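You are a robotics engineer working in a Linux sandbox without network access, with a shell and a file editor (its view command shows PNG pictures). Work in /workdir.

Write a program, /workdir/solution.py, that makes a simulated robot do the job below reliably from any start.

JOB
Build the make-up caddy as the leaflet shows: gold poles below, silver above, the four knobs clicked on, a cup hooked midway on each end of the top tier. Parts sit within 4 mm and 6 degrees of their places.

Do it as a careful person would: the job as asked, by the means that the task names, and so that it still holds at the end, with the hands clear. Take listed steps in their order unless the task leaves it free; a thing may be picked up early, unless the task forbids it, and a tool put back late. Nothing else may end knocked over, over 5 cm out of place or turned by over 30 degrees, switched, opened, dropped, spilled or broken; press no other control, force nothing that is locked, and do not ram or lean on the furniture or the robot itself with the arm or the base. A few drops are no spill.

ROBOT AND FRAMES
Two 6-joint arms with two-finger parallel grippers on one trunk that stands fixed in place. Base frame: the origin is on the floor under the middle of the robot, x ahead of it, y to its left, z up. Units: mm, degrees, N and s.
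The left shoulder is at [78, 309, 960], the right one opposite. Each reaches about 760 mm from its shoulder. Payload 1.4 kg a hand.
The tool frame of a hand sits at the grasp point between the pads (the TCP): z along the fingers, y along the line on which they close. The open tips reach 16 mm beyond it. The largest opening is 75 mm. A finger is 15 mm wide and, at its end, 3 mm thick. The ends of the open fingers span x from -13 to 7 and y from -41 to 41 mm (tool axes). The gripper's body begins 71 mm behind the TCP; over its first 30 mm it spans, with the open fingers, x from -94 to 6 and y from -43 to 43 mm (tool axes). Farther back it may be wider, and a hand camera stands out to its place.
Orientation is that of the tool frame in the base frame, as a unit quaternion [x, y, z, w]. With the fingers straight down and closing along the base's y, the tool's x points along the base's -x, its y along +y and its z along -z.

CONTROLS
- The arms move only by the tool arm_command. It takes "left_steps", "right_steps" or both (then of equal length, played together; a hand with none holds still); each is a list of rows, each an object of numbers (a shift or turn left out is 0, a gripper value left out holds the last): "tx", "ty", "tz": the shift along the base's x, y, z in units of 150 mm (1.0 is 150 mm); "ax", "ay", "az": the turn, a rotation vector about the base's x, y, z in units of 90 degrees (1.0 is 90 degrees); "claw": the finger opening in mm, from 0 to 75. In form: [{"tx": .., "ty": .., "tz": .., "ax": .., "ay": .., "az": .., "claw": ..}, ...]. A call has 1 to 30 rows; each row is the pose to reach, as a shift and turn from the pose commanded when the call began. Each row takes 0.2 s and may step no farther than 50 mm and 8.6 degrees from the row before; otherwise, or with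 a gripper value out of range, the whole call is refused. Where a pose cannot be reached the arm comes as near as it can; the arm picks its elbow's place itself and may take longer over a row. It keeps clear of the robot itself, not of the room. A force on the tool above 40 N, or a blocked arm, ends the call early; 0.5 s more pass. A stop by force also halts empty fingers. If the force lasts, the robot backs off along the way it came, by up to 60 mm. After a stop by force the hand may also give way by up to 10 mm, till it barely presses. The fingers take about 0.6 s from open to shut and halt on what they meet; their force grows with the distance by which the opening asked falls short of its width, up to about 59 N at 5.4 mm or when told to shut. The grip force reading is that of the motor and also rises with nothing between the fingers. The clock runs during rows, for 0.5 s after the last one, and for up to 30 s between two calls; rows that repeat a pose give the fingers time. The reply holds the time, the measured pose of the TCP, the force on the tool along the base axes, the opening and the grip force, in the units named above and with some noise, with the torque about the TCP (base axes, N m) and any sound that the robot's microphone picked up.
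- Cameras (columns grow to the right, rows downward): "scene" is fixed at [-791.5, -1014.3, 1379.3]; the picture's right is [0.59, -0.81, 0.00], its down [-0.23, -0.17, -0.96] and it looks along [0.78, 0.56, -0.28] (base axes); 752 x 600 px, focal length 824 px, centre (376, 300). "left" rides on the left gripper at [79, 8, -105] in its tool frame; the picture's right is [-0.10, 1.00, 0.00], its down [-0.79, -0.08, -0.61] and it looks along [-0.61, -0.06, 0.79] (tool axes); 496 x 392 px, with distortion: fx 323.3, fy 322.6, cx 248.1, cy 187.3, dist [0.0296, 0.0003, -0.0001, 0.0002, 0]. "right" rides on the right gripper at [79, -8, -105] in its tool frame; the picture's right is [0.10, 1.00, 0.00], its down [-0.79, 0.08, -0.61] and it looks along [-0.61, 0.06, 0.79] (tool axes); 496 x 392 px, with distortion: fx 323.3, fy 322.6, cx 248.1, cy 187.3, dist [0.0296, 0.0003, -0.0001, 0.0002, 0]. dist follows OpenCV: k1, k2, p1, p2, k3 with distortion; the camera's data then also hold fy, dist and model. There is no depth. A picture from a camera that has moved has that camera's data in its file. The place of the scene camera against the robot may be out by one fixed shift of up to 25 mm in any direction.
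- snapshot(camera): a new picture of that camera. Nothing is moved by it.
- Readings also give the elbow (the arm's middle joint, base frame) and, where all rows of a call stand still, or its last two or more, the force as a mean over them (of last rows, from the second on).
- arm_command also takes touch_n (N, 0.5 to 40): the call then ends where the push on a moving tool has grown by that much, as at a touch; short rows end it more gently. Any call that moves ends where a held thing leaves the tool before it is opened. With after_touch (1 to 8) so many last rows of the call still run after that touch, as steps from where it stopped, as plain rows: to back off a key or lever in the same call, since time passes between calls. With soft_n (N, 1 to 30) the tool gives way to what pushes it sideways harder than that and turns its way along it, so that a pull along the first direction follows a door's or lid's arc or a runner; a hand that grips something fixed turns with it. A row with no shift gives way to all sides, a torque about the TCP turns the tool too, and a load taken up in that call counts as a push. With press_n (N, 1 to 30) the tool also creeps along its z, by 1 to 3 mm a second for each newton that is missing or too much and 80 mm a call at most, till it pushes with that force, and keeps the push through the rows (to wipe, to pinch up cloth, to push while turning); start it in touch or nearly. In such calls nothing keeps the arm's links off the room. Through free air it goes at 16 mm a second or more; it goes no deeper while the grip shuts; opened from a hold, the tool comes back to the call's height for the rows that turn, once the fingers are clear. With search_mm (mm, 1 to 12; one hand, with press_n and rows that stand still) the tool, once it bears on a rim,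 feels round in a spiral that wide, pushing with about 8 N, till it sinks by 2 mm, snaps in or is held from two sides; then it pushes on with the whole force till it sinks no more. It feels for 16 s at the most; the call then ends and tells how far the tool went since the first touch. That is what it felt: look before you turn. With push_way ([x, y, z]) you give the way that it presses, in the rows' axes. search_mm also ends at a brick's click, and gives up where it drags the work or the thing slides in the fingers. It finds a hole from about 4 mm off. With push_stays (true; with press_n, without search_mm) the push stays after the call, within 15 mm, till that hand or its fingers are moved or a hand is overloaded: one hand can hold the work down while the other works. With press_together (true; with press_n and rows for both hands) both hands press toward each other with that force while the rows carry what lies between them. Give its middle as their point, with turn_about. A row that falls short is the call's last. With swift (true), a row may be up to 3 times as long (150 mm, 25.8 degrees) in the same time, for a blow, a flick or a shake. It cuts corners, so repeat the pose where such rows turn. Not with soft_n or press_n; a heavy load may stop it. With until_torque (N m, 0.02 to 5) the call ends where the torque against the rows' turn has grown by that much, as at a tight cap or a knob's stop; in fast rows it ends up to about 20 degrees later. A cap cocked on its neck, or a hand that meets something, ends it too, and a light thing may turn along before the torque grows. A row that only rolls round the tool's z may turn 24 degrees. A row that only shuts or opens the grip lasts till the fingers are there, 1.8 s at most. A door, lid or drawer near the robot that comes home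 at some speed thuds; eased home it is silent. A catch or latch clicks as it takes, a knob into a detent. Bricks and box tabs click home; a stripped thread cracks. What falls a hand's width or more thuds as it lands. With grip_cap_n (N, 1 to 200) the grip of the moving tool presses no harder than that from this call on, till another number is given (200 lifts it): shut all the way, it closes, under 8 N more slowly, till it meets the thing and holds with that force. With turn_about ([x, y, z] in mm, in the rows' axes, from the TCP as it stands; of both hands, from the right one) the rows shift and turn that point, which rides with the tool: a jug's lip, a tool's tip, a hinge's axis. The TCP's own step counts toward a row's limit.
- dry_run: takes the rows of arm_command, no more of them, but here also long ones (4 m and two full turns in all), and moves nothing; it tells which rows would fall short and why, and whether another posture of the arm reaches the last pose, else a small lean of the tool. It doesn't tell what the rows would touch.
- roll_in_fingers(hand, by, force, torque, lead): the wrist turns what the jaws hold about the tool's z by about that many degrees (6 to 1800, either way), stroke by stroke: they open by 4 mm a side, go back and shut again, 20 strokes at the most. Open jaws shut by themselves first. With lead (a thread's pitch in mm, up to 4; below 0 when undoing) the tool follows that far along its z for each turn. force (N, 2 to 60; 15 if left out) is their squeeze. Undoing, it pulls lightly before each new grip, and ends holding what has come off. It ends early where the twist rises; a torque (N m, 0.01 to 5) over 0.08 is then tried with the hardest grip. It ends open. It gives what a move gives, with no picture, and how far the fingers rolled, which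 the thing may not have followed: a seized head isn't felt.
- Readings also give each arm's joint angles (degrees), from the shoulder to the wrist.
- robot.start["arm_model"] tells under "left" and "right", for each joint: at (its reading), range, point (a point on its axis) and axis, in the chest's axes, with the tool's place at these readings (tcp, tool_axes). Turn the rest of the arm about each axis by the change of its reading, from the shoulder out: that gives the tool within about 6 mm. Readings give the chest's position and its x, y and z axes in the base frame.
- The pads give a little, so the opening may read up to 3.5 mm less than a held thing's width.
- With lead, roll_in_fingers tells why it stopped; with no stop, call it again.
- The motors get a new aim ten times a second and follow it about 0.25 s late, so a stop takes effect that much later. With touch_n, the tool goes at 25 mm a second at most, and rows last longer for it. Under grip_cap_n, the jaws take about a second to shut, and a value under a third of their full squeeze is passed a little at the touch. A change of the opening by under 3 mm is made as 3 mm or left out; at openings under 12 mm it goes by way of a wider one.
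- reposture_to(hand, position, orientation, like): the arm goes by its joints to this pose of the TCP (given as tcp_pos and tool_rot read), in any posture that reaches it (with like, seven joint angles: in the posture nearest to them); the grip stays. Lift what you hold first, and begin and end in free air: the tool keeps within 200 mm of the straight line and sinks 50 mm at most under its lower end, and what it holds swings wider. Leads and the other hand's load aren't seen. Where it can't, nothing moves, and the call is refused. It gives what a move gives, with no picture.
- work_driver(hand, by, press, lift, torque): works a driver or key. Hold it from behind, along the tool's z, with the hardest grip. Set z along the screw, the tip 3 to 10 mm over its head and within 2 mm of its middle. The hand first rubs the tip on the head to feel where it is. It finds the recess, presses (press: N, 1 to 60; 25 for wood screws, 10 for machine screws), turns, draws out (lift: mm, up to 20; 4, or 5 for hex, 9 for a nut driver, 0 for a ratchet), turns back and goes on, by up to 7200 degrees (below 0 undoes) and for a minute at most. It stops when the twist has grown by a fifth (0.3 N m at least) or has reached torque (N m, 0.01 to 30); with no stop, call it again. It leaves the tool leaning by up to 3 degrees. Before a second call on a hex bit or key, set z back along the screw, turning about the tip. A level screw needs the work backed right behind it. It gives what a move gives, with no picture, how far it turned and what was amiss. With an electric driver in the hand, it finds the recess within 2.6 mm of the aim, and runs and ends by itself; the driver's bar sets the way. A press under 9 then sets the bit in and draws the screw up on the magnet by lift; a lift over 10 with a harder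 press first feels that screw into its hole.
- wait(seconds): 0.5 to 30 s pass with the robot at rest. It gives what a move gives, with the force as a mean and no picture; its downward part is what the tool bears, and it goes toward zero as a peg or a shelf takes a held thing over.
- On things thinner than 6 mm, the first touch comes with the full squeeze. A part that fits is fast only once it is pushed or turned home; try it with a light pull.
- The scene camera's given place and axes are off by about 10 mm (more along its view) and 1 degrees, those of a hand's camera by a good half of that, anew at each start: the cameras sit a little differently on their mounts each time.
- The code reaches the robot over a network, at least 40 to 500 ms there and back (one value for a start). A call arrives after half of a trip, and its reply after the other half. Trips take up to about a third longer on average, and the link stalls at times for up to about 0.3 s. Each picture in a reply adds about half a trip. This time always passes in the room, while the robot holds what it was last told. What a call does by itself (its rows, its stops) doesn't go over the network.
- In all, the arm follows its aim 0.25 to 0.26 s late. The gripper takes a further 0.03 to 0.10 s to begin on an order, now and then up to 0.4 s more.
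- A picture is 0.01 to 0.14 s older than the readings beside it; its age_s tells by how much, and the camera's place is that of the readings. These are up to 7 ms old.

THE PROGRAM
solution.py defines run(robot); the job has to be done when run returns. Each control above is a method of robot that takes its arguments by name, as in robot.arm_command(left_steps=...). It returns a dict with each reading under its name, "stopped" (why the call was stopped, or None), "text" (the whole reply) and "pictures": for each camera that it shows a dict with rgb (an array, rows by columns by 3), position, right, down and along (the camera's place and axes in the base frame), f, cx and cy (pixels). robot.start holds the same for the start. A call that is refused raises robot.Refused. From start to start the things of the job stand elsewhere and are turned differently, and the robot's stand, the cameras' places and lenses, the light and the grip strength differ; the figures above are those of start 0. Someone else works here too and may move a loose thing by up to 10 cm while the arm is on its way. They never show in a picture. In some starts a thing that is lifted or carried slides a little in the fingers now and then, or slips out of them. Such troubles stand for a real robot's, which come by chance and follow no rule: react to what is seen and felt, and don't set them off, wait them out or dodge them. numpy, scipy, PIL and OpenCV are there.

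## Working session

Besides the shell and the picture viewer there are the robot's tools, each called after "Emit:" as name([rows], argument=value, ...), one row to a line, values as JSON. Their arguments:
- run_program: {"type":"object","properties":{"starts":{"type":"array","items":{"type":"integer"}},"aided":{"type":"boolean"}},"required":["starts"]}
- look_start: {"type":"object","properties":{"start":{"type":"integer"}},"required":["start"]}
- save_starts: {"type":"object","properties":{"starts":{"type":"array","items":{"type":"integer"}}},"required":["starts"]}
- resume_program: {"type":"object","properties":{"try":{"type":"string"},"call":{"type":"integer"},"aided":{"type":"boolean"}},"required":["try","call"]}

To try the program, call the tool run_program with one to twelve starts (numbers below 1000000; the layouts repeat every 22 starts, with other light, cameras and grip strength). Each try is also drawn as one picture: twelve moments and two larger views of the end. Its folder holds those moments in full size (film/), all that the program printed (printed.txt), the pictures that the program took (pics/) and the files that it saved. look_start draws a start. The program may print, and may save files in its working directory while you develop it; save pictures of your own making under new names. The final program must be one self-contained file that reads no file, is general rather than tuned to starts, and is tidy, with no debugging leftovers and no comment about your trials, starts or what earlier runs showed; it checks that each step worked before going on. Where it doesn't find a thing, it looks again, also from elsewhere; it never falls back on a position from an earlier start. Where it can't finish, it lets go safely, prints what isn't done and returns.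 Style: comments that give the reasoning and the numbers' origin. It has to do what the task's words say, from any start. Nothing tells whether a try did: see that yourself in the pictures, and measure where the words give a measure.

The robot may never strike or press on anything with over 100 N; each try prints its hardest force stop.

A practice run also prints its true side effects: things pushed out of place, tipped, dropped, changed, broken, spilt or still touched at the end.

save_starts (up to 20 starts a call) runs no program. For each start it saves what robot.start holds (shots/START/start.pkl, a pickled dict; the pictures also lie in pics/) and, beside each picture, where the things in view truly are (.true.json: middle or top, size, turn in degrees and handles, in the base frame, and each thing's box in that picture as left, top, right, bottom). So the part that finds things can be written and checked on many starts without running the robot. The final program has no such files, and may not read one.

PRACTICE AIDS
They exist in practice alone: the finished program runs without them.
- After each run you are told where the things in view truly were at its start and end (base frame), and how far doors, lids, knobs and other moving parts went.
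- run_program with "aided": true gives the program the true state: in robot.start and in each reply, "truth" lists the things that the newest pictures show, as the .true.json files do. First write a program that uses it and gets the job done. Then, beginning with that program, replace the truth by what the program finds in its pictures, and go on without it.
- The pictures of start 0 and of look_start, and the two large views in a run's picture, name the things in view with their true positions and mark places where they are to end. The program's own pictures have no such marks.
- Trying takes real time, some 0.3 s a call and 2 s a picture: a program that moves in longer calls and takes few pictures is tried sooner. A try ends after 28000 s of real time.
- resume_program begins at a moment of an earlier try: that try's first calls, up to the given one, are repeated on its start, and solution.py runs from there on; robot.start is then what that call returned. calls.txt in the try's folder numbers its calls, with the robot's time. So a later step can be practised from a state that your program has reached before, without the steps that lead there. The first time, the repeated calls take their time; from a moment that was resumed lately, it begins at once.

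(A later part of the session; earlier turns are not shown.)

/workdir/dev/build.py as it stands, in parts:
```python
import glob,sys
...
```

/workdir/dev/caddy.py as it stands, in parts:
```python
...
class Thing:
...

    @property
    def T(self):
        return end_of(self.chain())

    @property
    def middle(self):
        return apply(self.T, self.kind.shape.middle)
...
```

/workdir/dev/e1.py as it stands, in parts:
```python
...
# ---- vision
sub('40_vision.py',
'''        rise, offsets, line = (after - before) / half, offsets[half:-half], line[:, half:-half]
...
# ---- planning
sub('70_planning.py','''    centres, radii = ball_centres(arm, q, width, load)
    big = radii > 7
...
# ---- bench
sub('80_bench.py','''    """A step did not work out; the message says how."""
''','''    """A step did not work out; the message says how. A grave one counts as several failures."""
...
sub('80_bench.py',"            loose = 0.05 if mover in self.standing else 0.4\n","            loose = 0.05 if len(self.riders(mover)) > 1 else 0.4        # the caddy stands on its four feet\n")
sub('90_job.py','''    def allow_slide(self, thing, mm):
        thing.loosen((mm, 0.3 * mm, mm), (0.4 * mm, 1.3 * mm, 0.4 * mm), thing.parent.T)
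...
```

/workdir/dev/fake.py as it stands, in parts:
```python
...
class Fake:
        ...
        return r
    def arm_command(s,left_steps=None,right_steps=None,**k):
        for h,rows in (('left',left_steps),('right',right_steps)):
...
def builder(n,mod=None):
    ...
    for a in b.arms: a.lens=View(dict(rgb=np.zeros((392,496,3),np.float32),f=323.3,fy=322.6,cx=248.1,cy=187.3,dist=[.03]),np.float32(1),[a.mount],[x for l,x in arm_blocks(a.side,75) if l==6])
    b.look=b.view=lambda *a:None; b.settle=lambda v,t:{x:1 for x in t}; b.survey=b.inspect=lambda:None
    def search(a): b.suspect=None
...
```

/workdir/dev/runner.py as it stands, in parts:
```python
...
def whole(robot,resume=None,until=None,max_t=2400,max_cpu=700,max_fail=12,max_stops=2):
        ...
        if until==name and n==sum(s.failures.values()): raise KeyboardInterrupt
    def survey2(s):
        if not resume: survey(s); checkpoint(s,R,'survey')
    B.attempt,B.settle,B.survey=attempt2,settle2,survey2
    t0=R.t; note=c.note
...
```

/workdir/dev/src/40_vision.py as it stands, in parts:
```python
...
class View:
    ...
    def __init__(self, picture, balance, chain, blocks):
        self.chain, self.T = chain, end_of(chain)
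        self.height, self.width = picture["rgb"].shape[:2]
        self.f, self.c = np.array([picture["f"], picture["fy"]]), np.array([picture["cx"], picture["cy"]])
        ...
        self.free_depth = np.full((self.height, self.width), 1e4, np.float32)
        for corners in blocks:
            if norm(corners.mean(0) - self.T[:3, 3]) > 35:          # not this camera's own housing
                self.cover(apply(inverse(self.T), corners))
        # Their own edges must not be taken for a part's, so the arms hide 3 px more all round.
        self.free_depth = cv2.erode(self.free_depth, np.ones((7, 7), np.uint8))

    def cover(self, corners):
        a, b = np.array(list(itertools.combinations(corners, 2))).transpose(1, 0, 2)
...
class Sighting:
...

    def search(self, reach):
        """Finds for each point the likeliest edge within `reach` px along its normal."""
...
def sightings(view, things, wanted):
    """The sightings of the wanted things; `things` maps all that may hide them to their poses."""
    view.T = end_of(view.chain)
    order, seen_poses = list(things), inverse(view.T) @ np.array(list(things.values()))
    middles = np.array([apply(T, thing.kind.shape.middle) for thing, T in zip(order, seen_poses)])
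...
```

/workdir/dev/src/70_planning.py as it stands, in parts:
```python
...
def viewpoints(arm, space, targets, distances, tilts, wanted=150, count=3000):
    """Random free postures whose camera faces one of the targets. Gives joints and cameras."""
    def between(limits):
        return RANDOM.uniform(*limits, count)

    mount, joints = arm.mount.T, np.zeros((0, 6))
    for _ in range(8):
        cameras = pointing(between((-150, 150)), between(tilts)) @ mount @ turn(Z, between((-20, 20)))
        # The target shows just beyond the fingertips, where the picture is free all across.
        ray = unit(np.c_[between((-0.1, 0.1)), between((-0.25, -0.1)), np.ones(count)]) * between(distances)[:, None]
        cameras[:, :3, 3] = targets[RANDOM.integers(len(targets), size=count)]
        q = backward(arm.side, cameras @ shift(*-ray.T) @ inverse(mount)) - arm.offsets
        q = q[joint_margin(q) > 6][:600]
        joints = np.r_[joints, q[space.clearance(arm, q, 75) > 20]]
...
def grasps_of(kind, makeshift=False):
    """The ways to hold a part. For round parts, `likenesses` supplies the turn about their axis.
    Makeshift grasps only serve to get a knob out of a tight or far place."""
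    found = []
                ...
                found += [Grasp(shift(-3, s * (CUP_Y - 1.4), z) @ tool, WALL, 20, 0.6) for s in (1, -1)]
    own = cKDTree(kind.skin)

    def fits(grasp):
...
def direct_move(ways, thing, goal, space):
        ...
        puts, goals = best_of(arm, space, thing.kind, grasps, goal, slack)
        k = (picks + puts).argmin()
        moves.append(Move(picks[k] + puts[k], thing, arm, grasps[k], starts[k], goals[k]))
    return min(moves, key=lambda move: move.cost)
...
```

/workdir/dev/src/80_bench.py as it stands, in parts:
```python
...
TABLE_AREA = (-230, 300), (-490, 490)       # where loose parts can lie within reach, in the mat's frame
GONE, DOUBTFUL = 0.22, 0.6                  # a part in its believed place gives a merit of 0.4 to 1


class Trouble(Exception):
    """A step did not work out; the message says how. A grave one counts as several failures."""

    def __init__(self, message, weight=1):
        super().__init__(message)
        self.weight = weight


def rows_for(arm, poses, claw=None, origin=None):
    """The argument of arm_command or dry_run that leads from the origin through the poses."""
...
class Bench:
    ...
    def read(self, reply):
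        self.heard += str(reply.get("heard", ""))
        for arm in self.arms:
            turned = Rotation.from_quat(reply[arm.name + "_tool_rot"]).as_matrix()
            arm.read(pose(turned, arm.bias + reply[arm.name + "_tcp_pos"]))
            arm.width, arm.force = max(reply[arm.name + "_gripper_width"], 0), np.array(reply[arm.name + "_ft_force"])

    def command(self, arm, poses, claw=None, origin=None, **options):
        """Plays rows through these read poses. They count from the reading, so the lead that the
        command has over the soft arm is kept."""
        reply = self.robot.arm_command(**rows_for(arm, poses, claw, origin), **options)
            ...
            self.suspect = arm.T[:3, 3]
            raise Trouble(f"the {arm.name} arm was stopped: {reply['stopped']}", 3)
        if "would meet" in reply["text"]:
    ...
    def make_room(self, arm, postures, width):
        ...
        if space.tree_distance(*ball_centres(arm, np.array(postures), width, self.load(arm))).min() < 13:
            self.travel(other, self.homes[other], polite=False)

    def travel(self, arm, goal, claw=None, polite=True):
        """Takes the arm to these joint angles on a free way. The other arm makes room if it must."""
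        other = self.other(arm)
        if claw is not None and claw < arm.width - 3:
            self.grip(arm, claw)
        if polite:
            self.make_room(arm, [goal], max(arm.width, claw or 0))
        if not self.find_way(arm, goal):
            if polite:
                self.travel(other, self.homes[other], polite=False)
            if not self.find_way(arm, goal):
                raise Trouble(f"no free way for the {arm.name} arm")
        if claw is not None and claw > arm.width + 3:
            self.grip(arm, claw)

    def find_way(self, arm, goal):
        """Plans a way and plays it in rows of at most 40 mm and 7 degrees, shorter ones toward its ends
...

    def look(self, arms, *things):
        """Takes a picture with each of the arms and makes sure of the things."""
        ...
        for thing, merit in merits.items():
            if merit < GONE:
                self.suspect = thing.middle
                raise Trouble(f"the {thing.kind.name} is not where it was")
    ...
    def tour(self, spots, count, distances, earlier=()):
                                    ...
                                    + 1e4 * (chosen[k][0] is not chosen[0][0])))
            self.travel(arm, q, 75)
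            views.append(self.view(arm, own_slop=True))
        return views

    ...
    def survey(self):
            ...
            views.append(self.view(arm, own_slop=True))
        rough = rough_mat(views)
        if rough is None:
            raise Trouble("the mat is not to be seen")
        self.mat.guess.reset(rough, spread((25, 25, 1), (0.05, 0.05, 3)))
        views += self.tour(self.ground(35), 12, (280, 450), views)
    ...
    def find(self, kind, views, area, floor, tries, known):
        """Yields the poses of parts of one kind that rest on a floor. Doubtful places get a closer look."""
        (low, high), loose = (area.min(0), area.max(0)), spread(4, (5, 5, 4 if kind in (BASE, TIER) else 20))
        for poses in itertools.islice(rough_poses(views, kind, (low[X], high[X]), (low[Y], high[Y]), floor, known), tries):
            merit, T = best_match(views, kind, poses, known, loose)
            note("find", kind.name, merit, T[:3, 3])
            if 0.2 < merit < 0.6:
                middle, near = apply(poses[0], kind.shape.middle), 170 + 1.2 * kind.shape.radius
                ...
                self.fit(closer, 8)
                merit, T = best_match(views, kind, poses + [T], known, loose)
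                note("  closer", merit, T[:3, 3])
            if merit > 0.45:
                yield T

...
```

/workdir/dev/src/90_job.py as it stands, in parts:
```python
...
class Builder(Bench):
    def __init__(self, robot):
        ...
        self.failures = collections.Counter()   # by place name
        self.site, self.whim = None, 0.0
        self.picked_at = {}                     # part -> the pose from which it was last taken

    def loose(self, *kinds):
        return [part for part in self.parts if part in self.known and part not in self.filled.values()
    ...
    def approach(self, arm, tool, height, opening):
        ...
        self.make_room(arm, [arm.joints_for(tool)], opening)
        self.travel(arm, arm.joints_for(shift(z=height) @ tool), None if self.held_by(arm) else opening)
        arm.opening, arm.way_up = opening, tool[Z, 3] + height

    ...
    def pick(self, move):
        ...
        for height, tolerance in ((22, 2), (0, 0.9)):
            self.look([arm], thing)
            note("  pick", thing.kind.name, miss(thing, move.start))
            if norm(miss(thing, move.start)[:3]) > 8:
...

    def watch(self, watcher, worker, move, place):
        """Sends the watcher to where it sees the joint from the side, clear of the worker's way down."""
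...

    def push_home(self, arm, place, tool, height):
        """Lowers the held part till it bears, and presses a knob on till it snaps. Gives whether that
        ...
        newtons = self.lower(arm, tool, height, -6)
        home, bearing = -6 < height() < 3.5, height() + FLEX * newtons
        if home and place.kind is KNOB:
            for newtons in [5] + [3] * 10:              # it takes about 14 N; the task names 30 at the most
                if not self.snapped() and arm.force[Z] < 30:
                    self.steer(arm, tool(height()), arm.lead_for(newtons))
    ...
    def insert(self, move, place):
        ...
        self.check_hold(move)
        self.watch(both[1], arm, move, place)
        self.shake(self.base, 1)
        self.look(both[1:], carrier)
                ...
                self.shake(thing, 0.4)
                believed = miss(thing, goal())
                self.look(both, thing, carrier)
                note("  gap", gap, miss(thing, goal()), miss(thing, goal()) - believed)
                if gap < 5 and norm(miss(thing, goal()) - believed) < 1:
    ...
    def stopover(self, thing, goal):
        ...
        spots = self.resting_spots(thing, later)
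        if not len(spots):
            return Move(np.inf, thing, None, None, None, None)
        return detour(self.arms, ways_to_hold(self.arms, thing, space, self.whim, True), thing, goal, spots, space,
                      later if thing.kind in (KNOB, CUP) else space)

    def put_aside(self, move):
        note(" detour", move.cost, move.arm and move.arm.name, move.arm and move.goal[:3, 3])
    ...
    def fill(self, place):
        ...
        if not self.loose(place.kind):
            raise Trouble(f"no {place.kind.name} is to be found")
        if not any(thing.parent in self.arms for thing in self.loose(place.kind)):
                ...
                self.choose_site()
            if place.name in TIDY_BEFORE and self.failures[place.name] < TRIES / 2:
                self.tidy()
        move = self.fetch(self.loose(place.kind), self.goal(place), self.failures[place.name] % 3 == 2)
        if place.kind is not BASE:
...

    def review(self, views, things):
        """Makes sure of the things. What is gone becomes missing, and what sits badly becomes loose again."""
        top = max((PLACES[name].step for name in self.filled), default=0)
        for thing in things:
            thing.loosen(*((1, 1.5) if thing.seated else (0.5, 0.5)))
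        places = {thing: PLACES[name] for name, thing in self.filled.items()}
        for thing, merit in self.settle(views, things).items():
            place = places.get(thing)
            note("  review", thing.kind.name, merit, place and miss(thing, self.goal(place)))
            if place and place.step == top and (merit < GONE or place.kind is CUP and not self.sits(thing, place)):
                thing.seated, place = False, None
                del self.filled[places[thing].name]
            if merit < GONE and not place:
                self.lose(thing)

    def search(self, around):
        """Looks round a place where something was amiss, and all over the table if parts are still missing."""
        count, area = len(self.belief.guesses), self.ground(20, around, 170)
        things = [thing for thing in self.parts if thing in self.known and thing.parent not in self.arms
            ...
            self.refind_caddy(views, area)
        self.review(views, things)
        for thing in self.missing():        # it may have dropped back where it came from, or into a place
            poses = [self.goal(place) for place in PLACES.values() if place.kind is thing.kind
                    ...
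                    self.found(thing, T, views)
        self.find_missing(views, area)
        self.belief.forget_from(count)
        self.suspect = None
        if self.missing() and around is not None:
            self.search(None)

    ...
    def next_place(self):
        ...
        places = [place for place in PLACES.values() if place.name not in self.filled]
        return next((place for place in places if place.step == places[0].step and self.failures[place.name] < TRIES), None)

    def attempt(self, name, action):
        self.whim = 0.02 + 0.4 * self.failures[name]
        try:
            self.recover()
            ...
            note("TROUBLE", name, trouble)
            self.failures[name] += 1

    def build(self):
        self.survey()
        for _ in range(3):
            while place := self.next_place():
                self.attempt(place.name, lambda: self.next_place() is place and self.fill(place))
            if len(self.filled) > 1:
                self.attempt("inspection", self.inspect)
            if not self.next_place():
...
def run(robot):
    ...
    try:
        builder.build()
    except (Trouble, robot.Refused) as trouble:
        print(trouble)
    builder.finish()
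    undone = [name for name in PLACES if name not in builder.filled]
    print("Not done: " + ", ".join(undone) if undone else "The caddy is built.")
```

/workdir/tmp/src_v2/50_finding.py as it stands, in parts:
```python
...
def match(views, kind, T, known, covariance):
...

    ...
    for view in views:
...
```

```bash
cd /workdir; cp -r dev/src tmp/src_v3; cat > dev/e2.py <<'E'
from ed import *
# views: pose always current
sub('40_vision.py',
"        self.chain, self.T = chain, end_of(chain)\n","        self.chain = chain\n",
"    def cover(self, corners):","    @property\n    def T(self):\n        return end_of(self.chain)\n\n    def cover(self, corners):",
"""        for corners in blocks:
            if norm(corners.mean(0) - self.T[:3, 3]) > 35:          # not this camera's own housing
                self.cover(apply(inverse(self.T), corners))
""","""        to_camera = inverse(self.T)
        for corners in (apply(to_camera, block) for block in blocks):
            if norm(corners.mean(0)) > 35:          # not this camera's own housing
                self.cover(corners)
""",
"    view.T = end_of(view.chain)\n","")
sub('50_finding.py',
'''    """Fits a part from pose T on, with the cameras held fixed. Gives (merit from 0 to 1, pose)."""
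    belief, middle = Belief(), shift(*kind.shape.middle)
''','''    """Fits a part from pose T on, with the cameras held nearly fixed. Gives (merit from 0 to 1, pose)."""
    belief, middle, views = Belief(), shift(*kind.shape.middle), [copy.copy(view) for view in views]
    for view in views:
        view.chain = [view.T, Guess(belief, np.eye(4), spread(0.6, 0.1))]
''',
"""    views = [copy.copy(view) for view in sorted(views, key=distance)[:8]]
    for view in views:
        view.chain = [view.T]
    for count""","""    views = sorted(views, key=distance)
    for count""")
between('80_bench.py','class Trouble','def rows_for','''class Trouble(Exception):
    """A step did not work out; the message says how. A grave one uses up more of the patience."""

    def __init__(self, message, weight=1):
        super().__init__(message)
        self.weight = weight


''')
sub('80_bench.py',
"""raise Trouble(f"the {arm.name} arm was stopped: {reply['stopped']}", 3)""","""raise Trouble(f"the {arm.name} arm was stopped: {reply['stopped']}", PATIENCE / 3)""",
"GONE, DOUBTFUL = 0.22, 0.6                  # a part in its believed place gives a merit of 0.4 to 1\n",
"GONE, DOUBTFUL = 0.22, 0.6                  # a part in its believed place gives a merit of 0.4 to 1\nPATIENCE = 42                               # so many plain failures are borne in all\n")
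between('80_bench.py','    def travel(','    def find_way','''    def travel(self, arm, goal, claw=None, polite=True):
        """Takes the arm to these joint angles on a free way, and gives whether it got there. If asked
        politely, the other arm makes room."""
        other = self.other(arm)
        if claw is not None and claw < arm.width - 3:
            self.grip(arm, claw)
        if polite:
            self.make_room(arm, [goal], max(arm.width, claw or 0))
        there = self.find_way(arm, goal) or (
            polite and self.find_way(other, self.homes[other]) and self.find_way(arm, goal))
        if there and claw is not None and claw > arm.width + 3:
            self.grip(arm, claw)
        return there

''')
sub('80_bench.py',
"self.travel(other, self.homes[other], polite=False)\n\n    def travel","self.find_way(other, self.homes[other])\n\n    def travel",
"    def look(self, arms, *things):","    def look(self, arms, *things, least=GONE):",
"            if merit < GONE:\n                self.suspect = thing.middle","            if merit < least:\n                self.suspect = thing.middle",
"""            self.travel(arm, q, 75)
            views.append(self.view(arm, own_slop=True))
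        return views""","""            if self.travel(arm, q, 75):
                views.append(self.view(arm, own_slop=True))
        return views""",
"""        rough = rough_mat(views)
        if rough is None:
            raise Trouble("the mat is not to be seen")
""","""        if rough_mat(views) is None:
            views += self.tour(self.ground(35), 8, (280, 450), views)
        if (rough := rough_mat(views)) is None:
            raise Trouble("the mat is not to be seen", PATIENCE / 2)
""",
"""            if 0.2 < merit < 0.6:""","""            if least / 2 < merit < 0.6:""",
"""        (low, high), loose = (area.min(0), area.max(0)), spread(4, (5, 5, 4 if kind in (BASE, TIER) else 20))
""","""        (low, high), loose = (area.min(0), area.max(0)), spread(4, (5, 5, 4 if kind in (BASE, TIER) else 20))
        least = 0.3 if kind.colour else 0.5         # edges alone match by chance more easily than with a colour
""",
"""                merit, T = best_match(views, kind, poses + [T], known, loose)
""","""                merit, T = max((merit, T), best_match(views, kind, poses + [T], known, loose), key=lambda r: r[0])
""",
"            if merit > 0.45:\n","            if merit > least:\n")
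sub('90_job.py',
"""        self.travel(arm, arm.joints_for(shift(z=height) @ tool), None if self.held_by(arm) else opening)
""","""        if not self.travel(arm, arm.joints_for(shift(z=height) @ tool), None if self.held_by(arm) else opening):
            raise Trouble(f"there is no free way for the {arm.name} arm")
""",
"            self.look([arm], thing)\n            note(\"  pick\"","            self.look([arm], thing, least=max(GONE, 0.5 - 0.1 * self.setbacks))\n            note(\"  pick\"",
"        self.site, self.whim = None, 0.0\n","        self.patience, self.site = PATIENCE, None\n        self.setbacks = 0                       # how often the present step has failed before\n",
"    def loose(self, *kinds):","    @property\n    def whim(self):\n        \"\"\"How much chance goes into the choices, lest a failure repeat itself.\"\"\"\n        return 0.02 + 0.4 * self.setbacks\n\n    def loose(self, *kinds):")
between('90_job.py','    def watch(','    def push_home','''    def watch(self, move, place, stay):
        """Sends the free hand to where it sees the joint from the side, clear of the worker's way down.
        `stay` is what it is worth to spare it the journey."""
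        worker, watcher, tool = move.arm, self.other(move.arm), move.goal @ inverse(move.thing.guess.T)
        # A press sends the command some 45 mm beyond the tool, and the robot keeps the arms apart there, too.
        heights = 0, HOVER[place.kind], -45 if place.kind is KNOB else -15
        way = [arm_cloud(worker, worker.joints_for(shift(z=height) @ tool), move.grasp.opening, self.load(worker))
               for height in heights]
        big = place.kind is TIER
        target = apply(move.goal, [[0, 0, 15 if big else place.depth + (25 if place.kind is CUP else 4)]])
        space = self.space().plus(*way)
        q, cameras = viewpoints(watcher, space, target, (230, 330) if big else (150, 320), (-5, 50))
        q, cameras = np.r_[q, [watcher.q]], np.r_[cameras, [watcher.T @ watcher.mount.T]]
        seen = apply(inverse(cameras), target)[:, 0]
        toward, own = cameras[:, :3, 3] - target, (tool @ worker.mount.T)[:3, 3] - target[0]
        crossing = abs(cross(unit(toward * [1, 1, 0]), unit(own * [1, 1, 0]))[:, Z])
        free = line_of_sight(self.space().plus(way[0]), cameras, target, 16)[:, 0]
        shown = watcher.lens.shows(watcher.lens.pixels(seen), seen[:, Z]) & (abs(unit(seen)[:, X]) < 0.3)
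        crowded = self.space(around=worker).clearance(watcher, q, 75) < 15      # the worker would have to make room
        merit = (crossing - norm(toward) / 300 - abs(unit(toward)[:, Z] - 0.5) - norm((q - watcher.q) * SWING) / 4000
                 + 2 * free + 3 * shown - 0.4 * crowded + RANDOM.uniform(0, self.whim / 3, len(q)))
        merit[-1] += stay - 9 * (space.clearance(watcher, watcher.q, watcher.width) < 15)
        note("  watch", merit.max() - 5, len(q), toward[merit.argmax()], crowded[merit.argmax()])
        for k in np.argsort(-merit)[:3]:
            if k == len(q) - 1 or self.travel(watcher, q[k], 75, polite=worker.way_up is None):
                break

    def look_at_joint(self, move, place):
        """One camera cannot tell depth, so the watcher goes elsewhere if it makes out too little."""
        watcher = self.other(move.arm)
        for again in range(3):
            if again:
                self.watch(move, place, -2)
            self.look(self.arms, move.thing, self.filled[place.carrier])
            theirs = [s for s in self.seen if watcher.mount in s.view.chain]
            on_part, on_caddy = (math.prod(agreement(theirs, *things)) for things in ([move.thing], self.riders(self.base)))
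            note("    watched", on_part, on_caddy)
            if (on_part > 6 and on_caddy > 15) or self.setbacks >= TRIES / 2:
                return
        raise Trouble(f"the {watcher.name} hand finds no view of the {place.kind.name}")

''')
sub('90_job.py',
"        home, bearing = -6 < height() < 3.5, height() + FLEX * newtons\n",
"        home, bearing = -6 < height() < max(3.5, place.depth / 3), height() + FLEX * newtons\n",
"if not self.snapped() and arm.force[Z] < 30:","if not self.snapped() and arm.force[Z] < 30 and height() > -30 * FLEX - 4:",
"        self.watch(both[1], arm, move, place)\n","        self.watch(move, place, 0.1)\n",
"                believed = miss(thing, goal())\n                self.look(both, thing, carrier)\n","                believed = miss(thing, goal())\n                self.look_at_joint(move, place)\n",
"""        if not len(spots):
            return Move(np.inf, thing, None, None, None, None)
        return detour(self.arms, ways_to_hold(self.arms, thing, space, self.whim, True), thing, goal, spots, space,
                      later if thing.kind in (KNOB, CUP) else space)
""","""        if not len(spots):
            return Move(np.inf, thing, None, None, None, None)
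        move = detour(self.arms, ways_to_hold(self.arms, thing, space, self.whim, True), thing, goal, spots, space,
                      later if thing.kind in (KNOB, CUP) else space)
        return last_resort(thing, spots, space) if move.cost == np.inf and thing.parent in self.arms else move
""",
"""            raise Trouble(f"no {place.kind.name} is to be found")""","""            raise Trouble(f"no {place.kind.name} is to be found", PATIENCE / 6)""",
"and self.failures[place.name] < TRIES / 2:","and self.setbacks < TRIES / 2:",
"self.failures[place.name] % 3 == 2)","self.setbacks % 3 == 2)",
"""        self.whim = 0.02 + 0.4 * self.failures[name]
""","""        self.setbacks = self.failures[name]
""",
"""            self.failures[name] += 1
""","""            self.failures[name] += 1
            self.patience -= getattr(trouble, "weight", 1)
""",
"""        return next((place for place in places if place.step == places[0].step and self.failures[place.name] < TRIES), None)
""","""        places = [place for place in places if place.step == places[0].step and self.failures[place.name] < TRIES]
        return places[0] if places and self.patience > 0 else None
""",
"""        self.survey()
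        for _ in range(3):""","""        while self.floor > self.mat.T[Z, 3] and self.patience > 0:
            self.attempt("survey", self.survey)
        for _ in range(3):""",
"            if len(self.filled) > 1:\n","            if len(self.filled) > 1 and self.patience > 0:\n",
"""    try:
        builder.build()
    except (Trouble, robot.Refused) as trouble:
        print(trouble)
    builder.finish()
""","""    builder.build()
    builder.finish()
""",
"""        for arm in self.arms:
            for _ in range(2):
                if thing := self.held_by(arm):
                    self.attempt("letting go", lambda: self.put_aside(self.stopover(thing, thing.T)))
        self.suspect = None
        for arm in self.arms:
            self.attempt("leaving", lambda: self.travel(arm, self.homes[arm]))
""","""        for arm, _ in itertools.product(self.arms, range(3)):
            self.suspect = None
            if thing := self.held_by(arm):
                self.attempt("letting go", lambda: self.put_aside(self.stopover(thing, thing.T)))
        for arm in self.arms:
            self.suspect = None
            self.attempt("leaving", lambda: self.travel(arm, self.homes[arm]))
""")
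between('90_job.py','    def review(','    def search(','''    def review(self, views, things):
        """Makes sure of the things. A part of the last step that sits badly becomes loose again, and a
        loose one that the pictures leave in doubt becomes missing. Gives the merits."""
        top = max((PLACES[name].step for name in self.filled), default=0)
        for thing in things:
            thing.loosen(*((1, 1.5) if thing.seated else (0.5, 0.5)))
        places, merits = {thing: PLACES[name] for name, thing in self.filled.items()}, self.settle(views, things)
        for thing, merit in merits.items():
            place = places.get(thing)
            note("  review", thing.kind.name, merit, place and miss(thing, self.goal(place)))
            if place and place.step == top and (merit < GONE or place.kind is CUP and not self.sits(thing, place)):
                thing.seated, place = False, None
                del self.filled[places[thing].name]
            if merit < DOUBTFUL - 0.11 and not place:
                self.lose(thing)
        return merits

''')
sub('90_job.py',
"        self.review(views, things)\n        for thing in self.missing(): ","        merits = self.review(views, things)\n        for thing in self.missing(): ",
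"        self.find_missing(views, area)\n        self.belief.forget_from(count)\n        self.suspect = None\n",
"        self.find_missing(views, area)\n        self.known += [thing for thing in self.missing() if merits.get(thing, 0) > GONE + 0.1]      # nothing fits better\n        self.belief.forget_from(count)\n        self.suspect = None\n")
open('/workdir/dev/src/70_planning.py','a').write('''

def last_resort(thing, spots, space):
    """For a part that sits askew in the fingers: the move that brings it lowest over one of the spots,
    however it is then turned."""
    arm, kind, grasp = thing.parent, thing.kind, present_grasp(thing)
    spots = np.repeat(spots[:, :3, 3], 8, axis=0)
    tools = pointing(RANDOM.uniform(-90, 90, len(spots)), RANDOM.uniform(-30, 60, len(spots)))
    points = np.r_[apply(thing.guess.T, kind.shape.points), box((-13, 7), (-20, 20), (0, 16))]      # and the fingertips
    x, y, z = apply(tools @ thing.guess.T, kind.shape.middle).T
    lift = 1 - apply(tools, points)[..., Z].min(1)
    goals = shift(spots[:, X] - x, spots[:, Y] - y, space.mat[Z, 3] + lift) @ tools @ thing.guess.T
    costs = 60 + z + lift + grasp_costs(arm, space, kind, [grasp], goals, slack=SLACK)[:, 0]
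    return Move(costs.min(), thing, arm, grasp, thing.T, goals[costs.argmin()])
''')
sub('70_planning.py',""" A part in the hand has just its grasp. `whim` adds chance, lest a failure repeat itself.\"\"\"""",""" A part in the hand has just its grasp. `whim` adds chance to the costs.\"\"\"""")
E
cd dev; python3 e2.py && python3 build.py && python3 - <<'E'
import re
s=open('fake.py').read()
s=s.replace("    def arm_command(s,","    def dry_run(s,**k): return dict(text='')\n    def arm_command(s,")
s=s.replace("b.look=b.view=lambda *a:None;","b.look=b.view=b.look_at_joint=lambda *a,**k:None;")
open('fake.py','w').write(s)
s=open('runner.py').read()
s=s.replace("""    def survey2(s):
        if not resume: survey(s); checkpoint(s,R,'survey')
    B.attempt,B.settle,B.survey=attempt2,settle2,survey2""","    B.attempt,B.settle=attempt2,settle2")
open('runner.py','w').write(s)
E
(python3 fake.py 0 1 2 3 4 5 6 7 8 9 > ../tmp/f1.txt 2>&1 &); python3 fake.py 10 11 12 13 14 15 16 17 18 19 > ../tmp/f2.txt 2>&1; sleep 20; cat ../tmp/f1.txt ../tmp/f2.txt
```

```text
# 0 [536. -38.] site [436. -25.] filled 17 fail {} detours 2 worst direct (1.68 2.58 5.10) watch (-2.22 -0.59 -0.30) time 554 cpu 35
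# 1 [453. -80.] site [430. -19.] filled 17 fail {} detours 3 worst direct (0.64 1.77 1.97) watch (-0.59 -0.55 -0.22) time 560 cpu 31
# 2 [405.  -4.] site [430.   1.] filled 17 fail {} detours 2 worst direct (0.59 1.26 2.65) watch (-0.57 -0.24 -0.23) time 551 cpu 75
# 3 [505.  57.] site [427.   3.] filled 17 fail {} detours 2 worst direct (1.06 2.08 4.28) watch (-0.18 -0.17 -0.12) time 507 cpu 27
# 4 [545. -59.] cup 1: no grasp brings the cup to its place
cup 1: no grasp brings the cup to its place
cup 1: no grasp brings the cup to its place
cup 1: no grasp brings the cup to its place
cup 1: no grasp brings the cup to its place
cup 1: no grasp brings the cup to its place
cup 1: no grasp brings the cup to its place
cup 1: no grasp brings the cup to its place
site [443.  -8.] filled 16 fail {'cup 1': 8} detours 11 worst direct (0.57 0.67 2.45) watch (-0.53 -0.32 -0.28) time 510 cpu 36
# 5 [534.  18.] site [433. -15.] filled 17 fail {} detours 3 worst direct (1.27 2.50 2.53) watch (-0.33 -0.24 -0.18) time 527 cpu 48
# 6 [451. -36.] site [432.   4.] filled 17 fail {} detours 2 worst direct (2.26 2.30 5.52) watch (-14.85 -0.55 -0.54) time 579 cpu 69
# 7 [ 403. -140.] site [432. -79.] filled 17 fail {} detours 1 worst direct (1.30 1.76 2.80) watch (-2.20 -0.64 -0.48) time 532 cpu 87
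# 8 [594. -28.] site [494.   1.] filled 17 fail {} detours 3 worst direct (1.33 1.91 2.39) watch (-0.24 -0.17 -0.15) time 544 cpu 48
# 10 [ 476. -111.] site [453. -55.] filled 17 fail {} detours 1 worst direct (2.43 3.56 4.25) watch (-0.67 -0.59 -0.38) time 528 cpu 45
# 11 [ 579. -120.] site [480. -57.] filled 17 fail {} detours 5 worst direct (1.52 2.39 4.35) watch (-0.59 -0.55 -0.27) time 590 cpu 44
# 12 [501.  10.] site [426. -21.] filled 17 fail {} detours 4 worst direct (0.76 1.29 2.37) watch (-0.22 -0.21 -0.17) time 588 cpu 52
# 13 [ 560. -101.] site [462. -44.] filled 17 fail {} detours 2 worst direct (2.38 2.58 3.65) watch (-0.59 -0.55 -0.36) time 549 cpu 26
# 14 [ 450. -103.] site [432. -44.] filled 17 fail {} detours 5 worst direct (1.01 1.09 1.67) watch (-0.62 -0.60 -0.52) time 630 cpu 79
# 15 [516. -95.] site [431. -40.] filled 17 fail {} detours 4 worst direct (0.53 0.55 2.63) watch (-1.98 -0.52 -0.46) time 584 cpu 52
# 16 [ 454. -106.] site [431. -45.] filled 17 fail {} detours 2 worst direct (2.10 2.35 3.78) watch (-0.62 -0.55 -0.48) time 550 cpu 38
# 17 [593. -49.] site [494. -21.] filled 17 fail {} detours 2 worst direct (3.13 3.24 3.45) watch (-14.85 -0.55 -0.44) time 538 cpu 48
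# 18 [396.  60.] site [430.  -1.] filled 17 fail {} detours 0 worst direct (1.42 2.32 5.10) watch (-2.18 -2.04 -0.53) time 511 cpu 96
# 19 [498. -79.] site [429. -34.] filled 17 fail {} detours 2 worst direct (0.70 1.07 3.32) watch (-0.47 -0.26 -0.26) time 523 cpu 45
```

```bash
cd /workdir/dev; (python3 fake.py -v 4 > ../tmp/f1.txt 2>&1 &); python3 fake.py -v 6 17 > ../tmp/f2.txt 2>&1; cat ../tmp/f1.txt | cut -c1-420; grep -h "watch -[12]" ../tmp/f2.txt | cut -c1-300; python3 - <<'E'
import pickle
L=pickle.load(open('/workdir/tmp/layouts.pkl','rb'))
for n in range(20):
    print(n,[(t['name'].split()[-1][:3],int(t['centre'][0]),int(t['centre'][1])) for t in L[n] if t['centre'][0]>640 and 'leaf' not in t['name'] and 'board' not in t['name']])
E
```

```text
# 4 [545. -59.] == base site [443.3 -8.5 754.0] 1.36
prepare cup [699.0 53.0 776.2] False inf prepare cup [399.0 -360.0 776.2] False 0.28 prepare knob [442.0 325.0 754.7] False 1.09 prepare knob [479.0 79.0 763.7] True inf  detour 2.43 right [527.3 -290.5 761.8] prepare knob [478.0 -200.0 763.7] False 1.17 prepare knob [691.2 -45.4 763.7] False inf  detour 7.87 right [539.6 -383.7 761.8]  direct (0.33) right == gold pole 1 prepare cup [699.0 53.0 776.2] False inf prepa
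== gold pole 2  direct (0.05 0.14 0.04) left   watch -0.02 158 [-42.9 -234.0 103.2] False
== gold pole 3  direct (0.05 0.03) left   watch -0.10 167 [-233.3 -86.6 129.9] False
== gold pole 4  direct (0.04) left   watch -0.14 154 [-165.6 -188.5 140.8] False
== lower tier  direct (0.33 0.54) left   watch -0.22 257 [-241.7 -161.5 154.8] False
== silver pole 1 prepare cup [699.0 53.0 776.2] False inf prepare cup [399.0 -360.0 776.2] False 0.28 prepare knob [442.0 325.0 754.7] False 0.75 prepare knob [526.6 -308.4 763.7] False 0.09 prepare knob [478.0 -200.0 763.7] False 1.17 prepare knob [536.5 -401.3 763.7] False 0.16  direct (0.07 0.06 0.09 0.05) right   watch -0.03 218 [-176.7 177.5 125.1] False
== silver pole 2  direct (0.14 0.14 0.17) right   watch -0.08 164 [-170.2 167.6 103.3] False
== silver pole 3  direct (0.03 0.10) right   watch -0.01 169 [-163.8 184.7 134.4] False
== silver pole 4  direct (0.10) right   watch -0.07 195 [-57.2 226.1 85.9] False
== upper tier prepare cup [699.0 53.0 776.2] False inf prepare cup [399.0 -360.0 776.2] False 0.22 prepare knob [442.0 325.0 754.7] False 0.75 prepare knob [526.6 -308.4 763.7] False 0.09 prepare knob [478.0 -200.0 763.7] False 0.13 prepare knob [536.5 -401.3 763.7] False 0.16  direct (0.53) right   watch 0.07 296 [-149.9 165.4 130.2] False
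== knob 1  direct (inf 0.55 0.42 0.90) right   watch -0.28 161 [-138.2 226.0 78.3] False
== knob 2  direct (inf 0.56 0.91) right   watch -0.26 158 [-63.2 242.3 44.3] False
== knob 3  direct (inf 0.90) right   watch -0.14 151 [61.1 220.0 58.5] False
== knob 4  direct (inf) left  detour 3.12 left [487.9 302.4 761.8]  direct (2.11) left   watch -0.22 179 [30.8 -212.4 67.6] False
== cup 1  direct (inf inf) left  detour inf left [514.1 -317.2 754.0] cup 1: no grasp brings the cup to its place
== cup 1  direct (inf inf) left  detour inf left [467.2 -216.5 754.0] cup 1: no grasp brings the cup to its place
== cup 1  direct (inf inf) left  detour inf left [546.0 261.2 754.0] cup 1: no grasp brings the cup to its place
== cup 1  direct (inf inf) left  detour inf left [586.8 -142.2 754.0] cup 1: no grasp brings the cup to its place
== cup 1  direct (inf inf) left  detour inf left [542.3 -371.7 754.0] cup 1: no grasp brings the cup to its place
== cup 1  direct (inf inf) left  detour inf left [531.8 -408.0 754.0] cup 1: no grasp brings the cup to its place
== cup 1  direct (inf inf) left  detour inf left [596.3 18.1 754.0] cup 1: no grasp brings the cup to its place
== cup 1  direct (inf inf) left  detour inf left [600.8 -359.3 754.0] cup 1: no grasp brings the cup to its place
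== cup 2  direct (inf 2.45) right   watch -0.28 157 [32.5 214.5 131.4] False
site [443.  -8.] filled 16 fail {'cup 1': 8} detours 11 worst direct (0.90 2.11 2.45) watch (-0.52 -0.28 -0.28) time 513 cpu 50
== upper tier prepare cup [408.0 195.0 776.2] False 0.22 prepare cup [411.0 -296.0 776.2] False 0.24 prepare knob [463.0 273.0 763.7] False 0.06 prepare knob [413.8 314.6 763.7] False 0.05 prepare knob [316.7 91.5 763.7] False 0.19 prepare knob [461.2 -152.6 763.7] False 1.35  direct (0.57) left   w
== upper tier prepare cup [550.0 251.0 776.2] False 0.31 prepare cup [545.0 -356.0 776.2] False 0.30 prepare knob [589.0 129.0 763.7] False 1.71 prepare knob [419.0 168.0 754.7] False 0.11 prepare knob [549.0 -253.0 763.7] False 0.08 prepare knob [504.8 -399.3 763.7] False 0.10  direct (3.26) left  
0 [('tie', 675, 277)]
1 [('kno', 685, -12)]
2 []
3 [('tie', 662, 255)]
4 [('tie', 641, -321), ('cup', 699, 53)]
5 [('tie', 649, 247)]
6 [('kno', 677, -65)]
7 []
8 [('tie', 759, 192), ('tie', 699, -309)]
9 []
10 []
11 [('tie', 695, 195), ('tie', 658, -387), ('kno', 661, 32)]
12 [('cup', 674, 136)]
13 [('bas', 656, -104), ('tie', 649, 242), ('tie', 658, -432), ('kno', 662, 7)]
14 []
15 []
16 [('kno', 714, 8)]
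17 [('tie', 752, 228), ('tie', 666, -274)]
18 []
19 [('tie', 653, 117)]
```

```bash
cd /workdir/dev; cat > t21.py <<'E'
from fake import *
b,F=builder(4)
cup=[t for t in b.known if t.kind is CUP and t.T[0,3]>650][0]
print([t for t in LAY[4] if 'cup' in t['name']])
print(untwist(cup.T))
for xy in ((699,53),(720,0),(740,0)):
  print(xy)
  for side in (1,-1):
    for tilt in (40,50,60,70,80):
        hs=np.arange(-90,91,5)
        q=backward(side,shift(*xy,785+np.array([0,50]))[:,None]@pointing(hs,tilt)@shift(z=-8))
        ok=joint_margin(q).min(0)>3
        print(side,tilt,hs[ok].min() if ok.any() else None,hs[ok].max() if ok.any() else None,end=' | ')
    print()
E
python3 t21.py; grep -n "watch -[12]" ../tmp/f2.txt | sed -E 's/.*(== [a-z]+ [a-z0-9]+).*(direct.*)/\1 \2/' | cut -c1-200
```

```text
[{'name': 'pink hanging cup', 'centre': [699.0, 53.0, 776.0], 'size': [44.0, 42.0, 45.0], 'yaw': -55.0, 'tilt': 0, 'foot_top_z': [754.0, 799.0]}, {'name': 'pink hanging cup', 'centre': [399.0, -360.0, 776.0], 'size': [44.0, 42.0, 45.0], 'yaw': -179.0, 'tilt': 0, 'foot_top_z': [754.0, 799.0]}]
[695.68  50.68 754.     0.     0.    35.  ]
(699, 53)
1 40 None None | 1 50 -30 -10 | 1 60 -55 15 | 1 70 -65 25 | 1 80 -70 25 | 
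-1 40 None None | -1 50 None None | -1 60 None None | -1 70 5 50 | -1 80 0 60 | 
(720, 0)
1 40 None None | 1 50 None None | 1 60 None None | 1 70 -50 0 | 1 80 -55 5 | 
-1 40 None None | -1 50 None None | -1 60 None None | -1 70 0 50 | -1 80 -5 55 | 
(740, 0)
1 40 None None | 1 50 None None | 1 60 None None | 1 70 -35 -15 | 1 80 -45 0 | 
-1 40 None None | -1 50 None None | -1 60 None None | -1 70 15 35 | -1 80 0 45 | 
== upper tier direct (0.57) left   watch -14.85 1 [-177.5 -126.6 62.1] False
== upper tier direct (3.26) left   watch -14.85 1 [-179.2 -124.1 62.1] False
```

```bash
cd /workdir/dev; cat > t22.py <<'E'
from fake import *
import sys
for n in sys.argv[1:]:
    b,F=builder(n); caddy.note=lambda *a:None
    w=b.watch
    def watch(move,place,stay):
        if place.name=='upper tier':
            tool=move.goal@inverse(move.thing.guess.T); worker=move.arm; watcher=b.other(worker)
            print(worker.name,'tool',fmt(tool[:3,3]),'z',fmt(tool[:3,2]*10),'q',fmt(worker.joints_for(tool)),move.cost)
            way=[arm_cloud(worker,worker.joints_for(shift(z=h)@tool),move.grasp.opening,b.load(worker)) for h in (0,45,-15)]
            target=apply(move.goal,[[0,0,15]]); 
            for name,sp in (('none',b.space()),('way',b.space().plus(*way))):
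              for d in ((230,330),(330,450)):
                for t in ((-5,50),(-30,70)):
                    q,cams=viewpoints(watcher,sp,target,d,t); print(name,d,t,len(q))
            raise KeyboardInterrupt
        w(move,place,stay)
    b.watch=watch
    try: b.build()
    except KeyboardInterrupt: pass
E
python3 t22.py 17 6
```

```text
left tool [505.8 -120.0 963.7] z [8.5 -0.3 -5.3] q [-51.7 50.9 49.7 33.5 40.3 32.1] 3.2516459839652097
none (230, 330) (-5, 50) 457
none (230, 330) (-30, 70) 462
none (330, 450) (-5, 50) 293
none (330, 450) (-30, 70) 265
way (230, 330) (-5, 50) 0
way (230, 330) (-30, 70) 22
way (330, 450) (-5, 50) 195
way (330, 450) (-30, 70) 247
left tool [429.8 -94.9 964.9] z [7.7 -0.2 -6.4] q [-55.4 38.0 66.1 41.0 38.4 41.8] 0.5764581448828884
none (230, 330) (-5, 50) 555
none (230, 330) (-30, 70) 504
none (330, 450) (-5, 50) 252
none (330, 450) (-30, 70) 258
way (230, 330) (-5, 50) 0
way (230, 330) (-30, 70) 42
way (330, 450) (-5, 50) 204
way (330, 450) (-30, 70) 243
```

```bash
cd /workdir/dev; cat > e3.py <<'E'
from ed import *
sub('70_planning.py',
'''    """Random free postures whose camera faces one of the targets. Gives joints and cameras."""
    def between(limits):
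        return RANDOM.uniform(*limits, count)

    mount, joints = arm.mount.T, np.zeros((0, 6))
    for _ in range(8):
        cameras = pointing(between((-150, 150)), between(tilts)) @ mount @ turn(Z, between((-20, 20)))
        # The target shows just beyond the fingertips, where the picture is free all across.
        ray = unit(np.c_[between((-0.1, 0.1)), between((-0.25, -0.1)), np.ones(count)]) * between(distances)[:, None]
        cameras[:, :3, 3] = targets[RANDOM.integers(len(targets), size=count)]
        q = backward(arm.side, cameras @ shift(*-ray.T) @ inverse(mount)) - arm.offsets
''','''    """Random free postures whose camera faces one of the targets. While too few turn up, the ranges
    of distance and tilt widen. Gives joints and cameras."""
    def between(low, high):
        return RANDOM.uniform(low, high, count)

    mount, joints = arm.mount.T, np.zeros((0, 6))
    for wider in range(0, 32, 4):
        tools = pointing(between(-150, 150), between(tilts[0] - wider, tilts[1] + wider))
        cameras = tools @ mount @ turn(Z, between(-20, 20))
        cameras[:, :3, 3] = targets[RANDOM.integers(len(targets), size=count)]
        # The target shows just beyond the fingertips, where the picture is free all across.
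        ray = unit(np.c_[between(-0.1, 0.1), between(-0.25, -0.1), np.ones(count)])
        ray *= between(distances[0], distances[1] + 4 * wider)[:, None]
        q = backward(arm.side, cameras @ shift(*-ray.T) @ inverse(mount)) - arm.offsets
''',
"""        k = (picks + puts).argmin()
        moves.append(Move(picks[k]""","""        # A hand that reaches across the middle leaves the other one no room to watch.
        puts += np.maximum(-arm.side * (goals @ np.array([g.T for g in grasps]))[:, Y, 3], 0) / 100
        k = (picks + puts).argmin()
        moves.append(Move(picks[k]""",
"""    own = cKDTree(kind.skin)
""","""    if kind is CUP and makeshift:       # across it either way, over the hook's lip too, and a little askew
        for way, askew, tilt in itertools.product(range(0, 360, 90), (0, -8, 8), (45, 50, 54, 58, 61, 64)):
            x, z, width = (-3, 30, 2 * CUP_Y) if way % 180 == 0 else ((HOOK_X - CUP_X) / 2, 37, HOOK_X + CUP_X)
            found.append(Grasp(shift(x, 0, z) @ pointing(way + askew, tilt) @ shift(z=-6), width + abs(askew) / 6, 66,
                               2 + abs(askew) / 4))
    own = cKDTree(kind.skin)
""",
"Makeshift grasps only serve to get a knob out of a tight or far place.","Makeshift grasps only serve to get a small part out of a tight or far place.")
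E
python3 e3.py; python3 build.py; (python3 fake.py -v 4 0 7 > ../tmp/f1.txt 2>&1 &); python3 fake.py -v 15 18 17 > ../tmp/f2.txt 2>&1; sleep 10; grep -h -E "watch -[12]|^site|^#" ../tmp/f[12].txt | sed -E 's/.*(== [a-z]+ [a-z0-9]+).*(direct .*watch.*)/\1 \2/' | cut -c1-200; grep -h "cup \[699" ../tmp/f1.txt | cut -c1-200
```

```text
# 4 [545. -59.] == base site [443.3 -8.5 754.0] 1.36
site [443.  -8.] filled 17 fail {} detours 5 worst direct (1.69 2.29 2.46) watch (-0.64 -0.53 -0.44) time 639 cpu 99
# 0 [536. -38.] == base site [436.4 -25.4 754.0] 0.82
== knob 3 direct (inf 5.78) right   watch -2.22 151 [15.2 272.3 138.8] False
site [436. -25.] filled 17 fail {} detours 2 worst direct (1.67 2.57 5.78) watch (-2.22 -0.61 -0.58) time 590 cpu 78
# 15 [516. -95.] == base site [431.2 -40.4 754.0] 2.27
== knob 3 direct (inf 3.13) right   watch -2.06 156 [59.1 221.5 103.3] False
site [431. -40.] filled 17 fail {} detours 4 worst direct (0.53 0.61 3.13) watch (-2.06 -0.61 -0.50) time 616 cpu 79
# 18 [396.  60.] == base site [430.4 -0.6 754.0] 0.03
== knob 3 direct (7.02 3.20) right   watch -2.34 93 [43.8 271.3 103.7] False
site [430.  -1.] filled 17 fail {} detours 1 worst direct (1.42 3.20 6.04) watch (-2.34 -0.67 -0.57) time 540 cpu 81
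# 17 [593. -49.] == base site [494.2 -20.5 754.0] 2.58
site [494. -21.] filled 17 fail {} detours 2 worst direct (3.13 4.44 4.50) watch (-0.84 -0.57 -0.55) time 574 cpu 98
prepare cup [699.0 53.0 776.2] False inf prepare cup [399.0 -360.0 776.2] False 0.28 prepare knob [442.0 325.0 754.7] False 1.09 prepare knob [479.0 79.0 763.7] True inf  detour 2.43 right [527.3 -290
```

```bash
cd /workdir/dev; grep "cup \[699" ../tmp/f1.txt | cut -c1-900; python3 - <<'E'
from ed import *
sub('90_job.py',
"""        heights = 0, HOVER[place.kind], -45 if place.kind is KNOB else -15
        way = [arm_cloud(worker, worker.joints_for(shift(z=height) @ tool), move.grasp.opening, self.load(worker))
               for height in heights]
""","""        way = worker.joints_for(shift(z=[0, HOVER[place.kind], -45 if place.kind is KNOB else -15]) @ tool)
""",
"space = self.space().plus(*way)","space = self.space().plus(*(arm_cloud(worker, q, move.grasp.opening, self.load(worker)) for q in way))",
"self.space().plus(way[0])","self.space().plus(arm_cloud(worker, way[0], worker.width))")
E
python3 build.py;  (python3 fake.py  0 > ../tmp/f1.txt 2>&1 &); python3 fake.py 18 ; cat ../tmp/f1.txt
```

```text
prepare cup [699.0 53.0 776.2] False inf prepare cup [399.0 -360.0 776.2] False 0.28 prepare knob [442.0 325.0 754.7] False 1.09 prepare knob [479.0 79.0 763.7] True inf  detour 2.43 right [527.3 -290.5 761.8] prepare knob [478.0 -200.0 763.7] False 1.17 prepare knob [691.2 -45.4 763.7] False inf  detour 7.70 right [402.3 -173.8 761.8]  direct (0.33) right == gold pole 1 prepare cup [699.0 53.0 776.2] False inf  detour 47.84 right [579.4 -30.1 754.0] prepare cup [399.0 -360.0 776.2] False 0.28 prepare knob [442.0 325.0 754.7] False 1.09 prepare knob [526.6 -308.4 763.7] False 0.09 prepare knob [478.0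 -200.0 763.7] False 1.17 prepare knob [418.8 -180.8 763.7] False 0.46  direct (0.04 0.26 0.32 0.94) right   watch -0.53 180 [-48.5 240.5 140.9] True
# 18 [396.  60.] site [430.  -1.] filled 17 fail {} detours 1 worst direct (1.41 3.20 6.02) watch (-2.11 -0.64 -0.59) time 544 cpu 65
# 7 [ 403. -140.] == base site [432.4 -79.3 754.0] 2.28
prepare cup [339.0 131.0 776.2] False 1.63 prepare cup [342.0 -440.0 776.2] False 0.65 prepare knob [350.0 272.0 754.7] False 0.04 prepare knob [389.0 192.0 763.7] False 0.05 prepare knob [236.0 -263.0 754.7] False 2.16 prepare knob [271.0 -286.0 763.7] False 0.64  direct (0.33) right == gold pole 1 prepare cup [339.0 131.0 776.2] False 1.63 prepare cup [342.0 -440.0 776.2] False 0.65 prepare knob [350.0 272.0 754.7] False 0.04 prepare knob [389.0 192.0 763.7] False 0.05 prepare knob [236.0 -263.0 754.7] False 2.16 prepare knob [271.0 -286.0 763.7] False 0.64  direct (0.04 0.15 0.16 0.16) right   watch -0.58 240 [-142.1 183.7 105.1] True
== gold pole 2  direct (0.10 0.16 0.06) left   watch -0.01 170 [-156.5 -195.9 139.0] False
== gold pole 3  direct (0.10 0.06) left   watch -0.10 154 [-220.4 -76.5 87.3] False
== gold pole 4  direct (0.03) right   watch -0.65 203 [-223.6 78.3 102.3] True
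== lower tier  direct (1.10 0.53) right   watch 0.13 305 [-139.8 148.2 116.1] False
== silver pole 1 prepare cup [339.0 131.0 776.2] False 0.21 prepare cup [342.0 -440.0 776.2] False 0.65 prepare knob [350.0 272.0 754.7] False 0.04 prepare knob [389.0 192.0 763.7] False 0.05 prepare knob [236.0 -263.0 754.7] False 2.16 prepare knob [271.0 -286.0 763.7] False 0.64  direct (0.26 0.31 0.42 0.05) right   watch -0.18 168 [-79.1 235.8 144.3] False
== silver pole 2  direct (0.24 0.44 0.47) left   watch -0.10 176 [-47.2 -243.3 139.1] False
== silver pole 3  direct (0.35 0.46) right   watch -0.09 160 [-131.2 208.3 131.5] False
== silver pole 4  direct (0.36) right   watch -0.10 181 [-74.2 217.3 69.5] False
== upper tier prepare cup [339.0 131.0 776.2] False 0.21 prepare cup [342.0 -440.0 776.2] False 0.32 prepare knob [350.0 272.0 754.7] False 0.04 prepare knob [389.0 192.0 763.7] False 0.05 prepare knob [236.0 -263.0 754.7] False 1.16 prepare knob [271.0 -286.0 763.7] False 0.31  direct (1.50) right   watch -0.53 245 [-194.1 127.7 137.0] True
== knob 1  direct (3.29 2.44 inf 1.75) right   watch -0.44 220 [-150.3 232.7 105.6] False
== knob 2  direct (2.80 0.53 inf) left   watch -0.10 222 [-205.0 -70.0 65.5] False
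== knob 3  direct (2.79 inf) left   watch -0.12 249 [-215.2 -93.6 89.7] False
== knob 4  direct (inf) left  detour 1.87 right [488.0 -383.8 761.8]  direct (0.43) right   watch -0.20 197 [-61.0 241.4 61.1] False
== cup 1  direct (inf 1.66) right   watch -0.94 168 [-275.7 164.4 111.8] False
== cup 2  direct (0.28) right   watch -0.28 174 [-16.9 259.8 159.7] False
site [432. -79.] filled 17 fail {} detours 1 worst direct (1.66 1.75 2.79) watch (-0.94 -0.65 -0.58) time 549 cpu 170
```

```bash
cd /workdir; cat solution.py; python3 -c "import pyflakes" 2>&1; python3 -m pyflakes dev/caddy.py 2>&1 | head
```

```text
import sys; sys.path.insert(0,'/workdir/dev')
from runner import *
def run(robot): whole(robot)
Traceback (most recent call last):
  File "<string>", line 1, in <module>
    import pyflakes
ModuleNotFoundError: No module named 'pyflakes'
python3.13: No module named pyflakes
```

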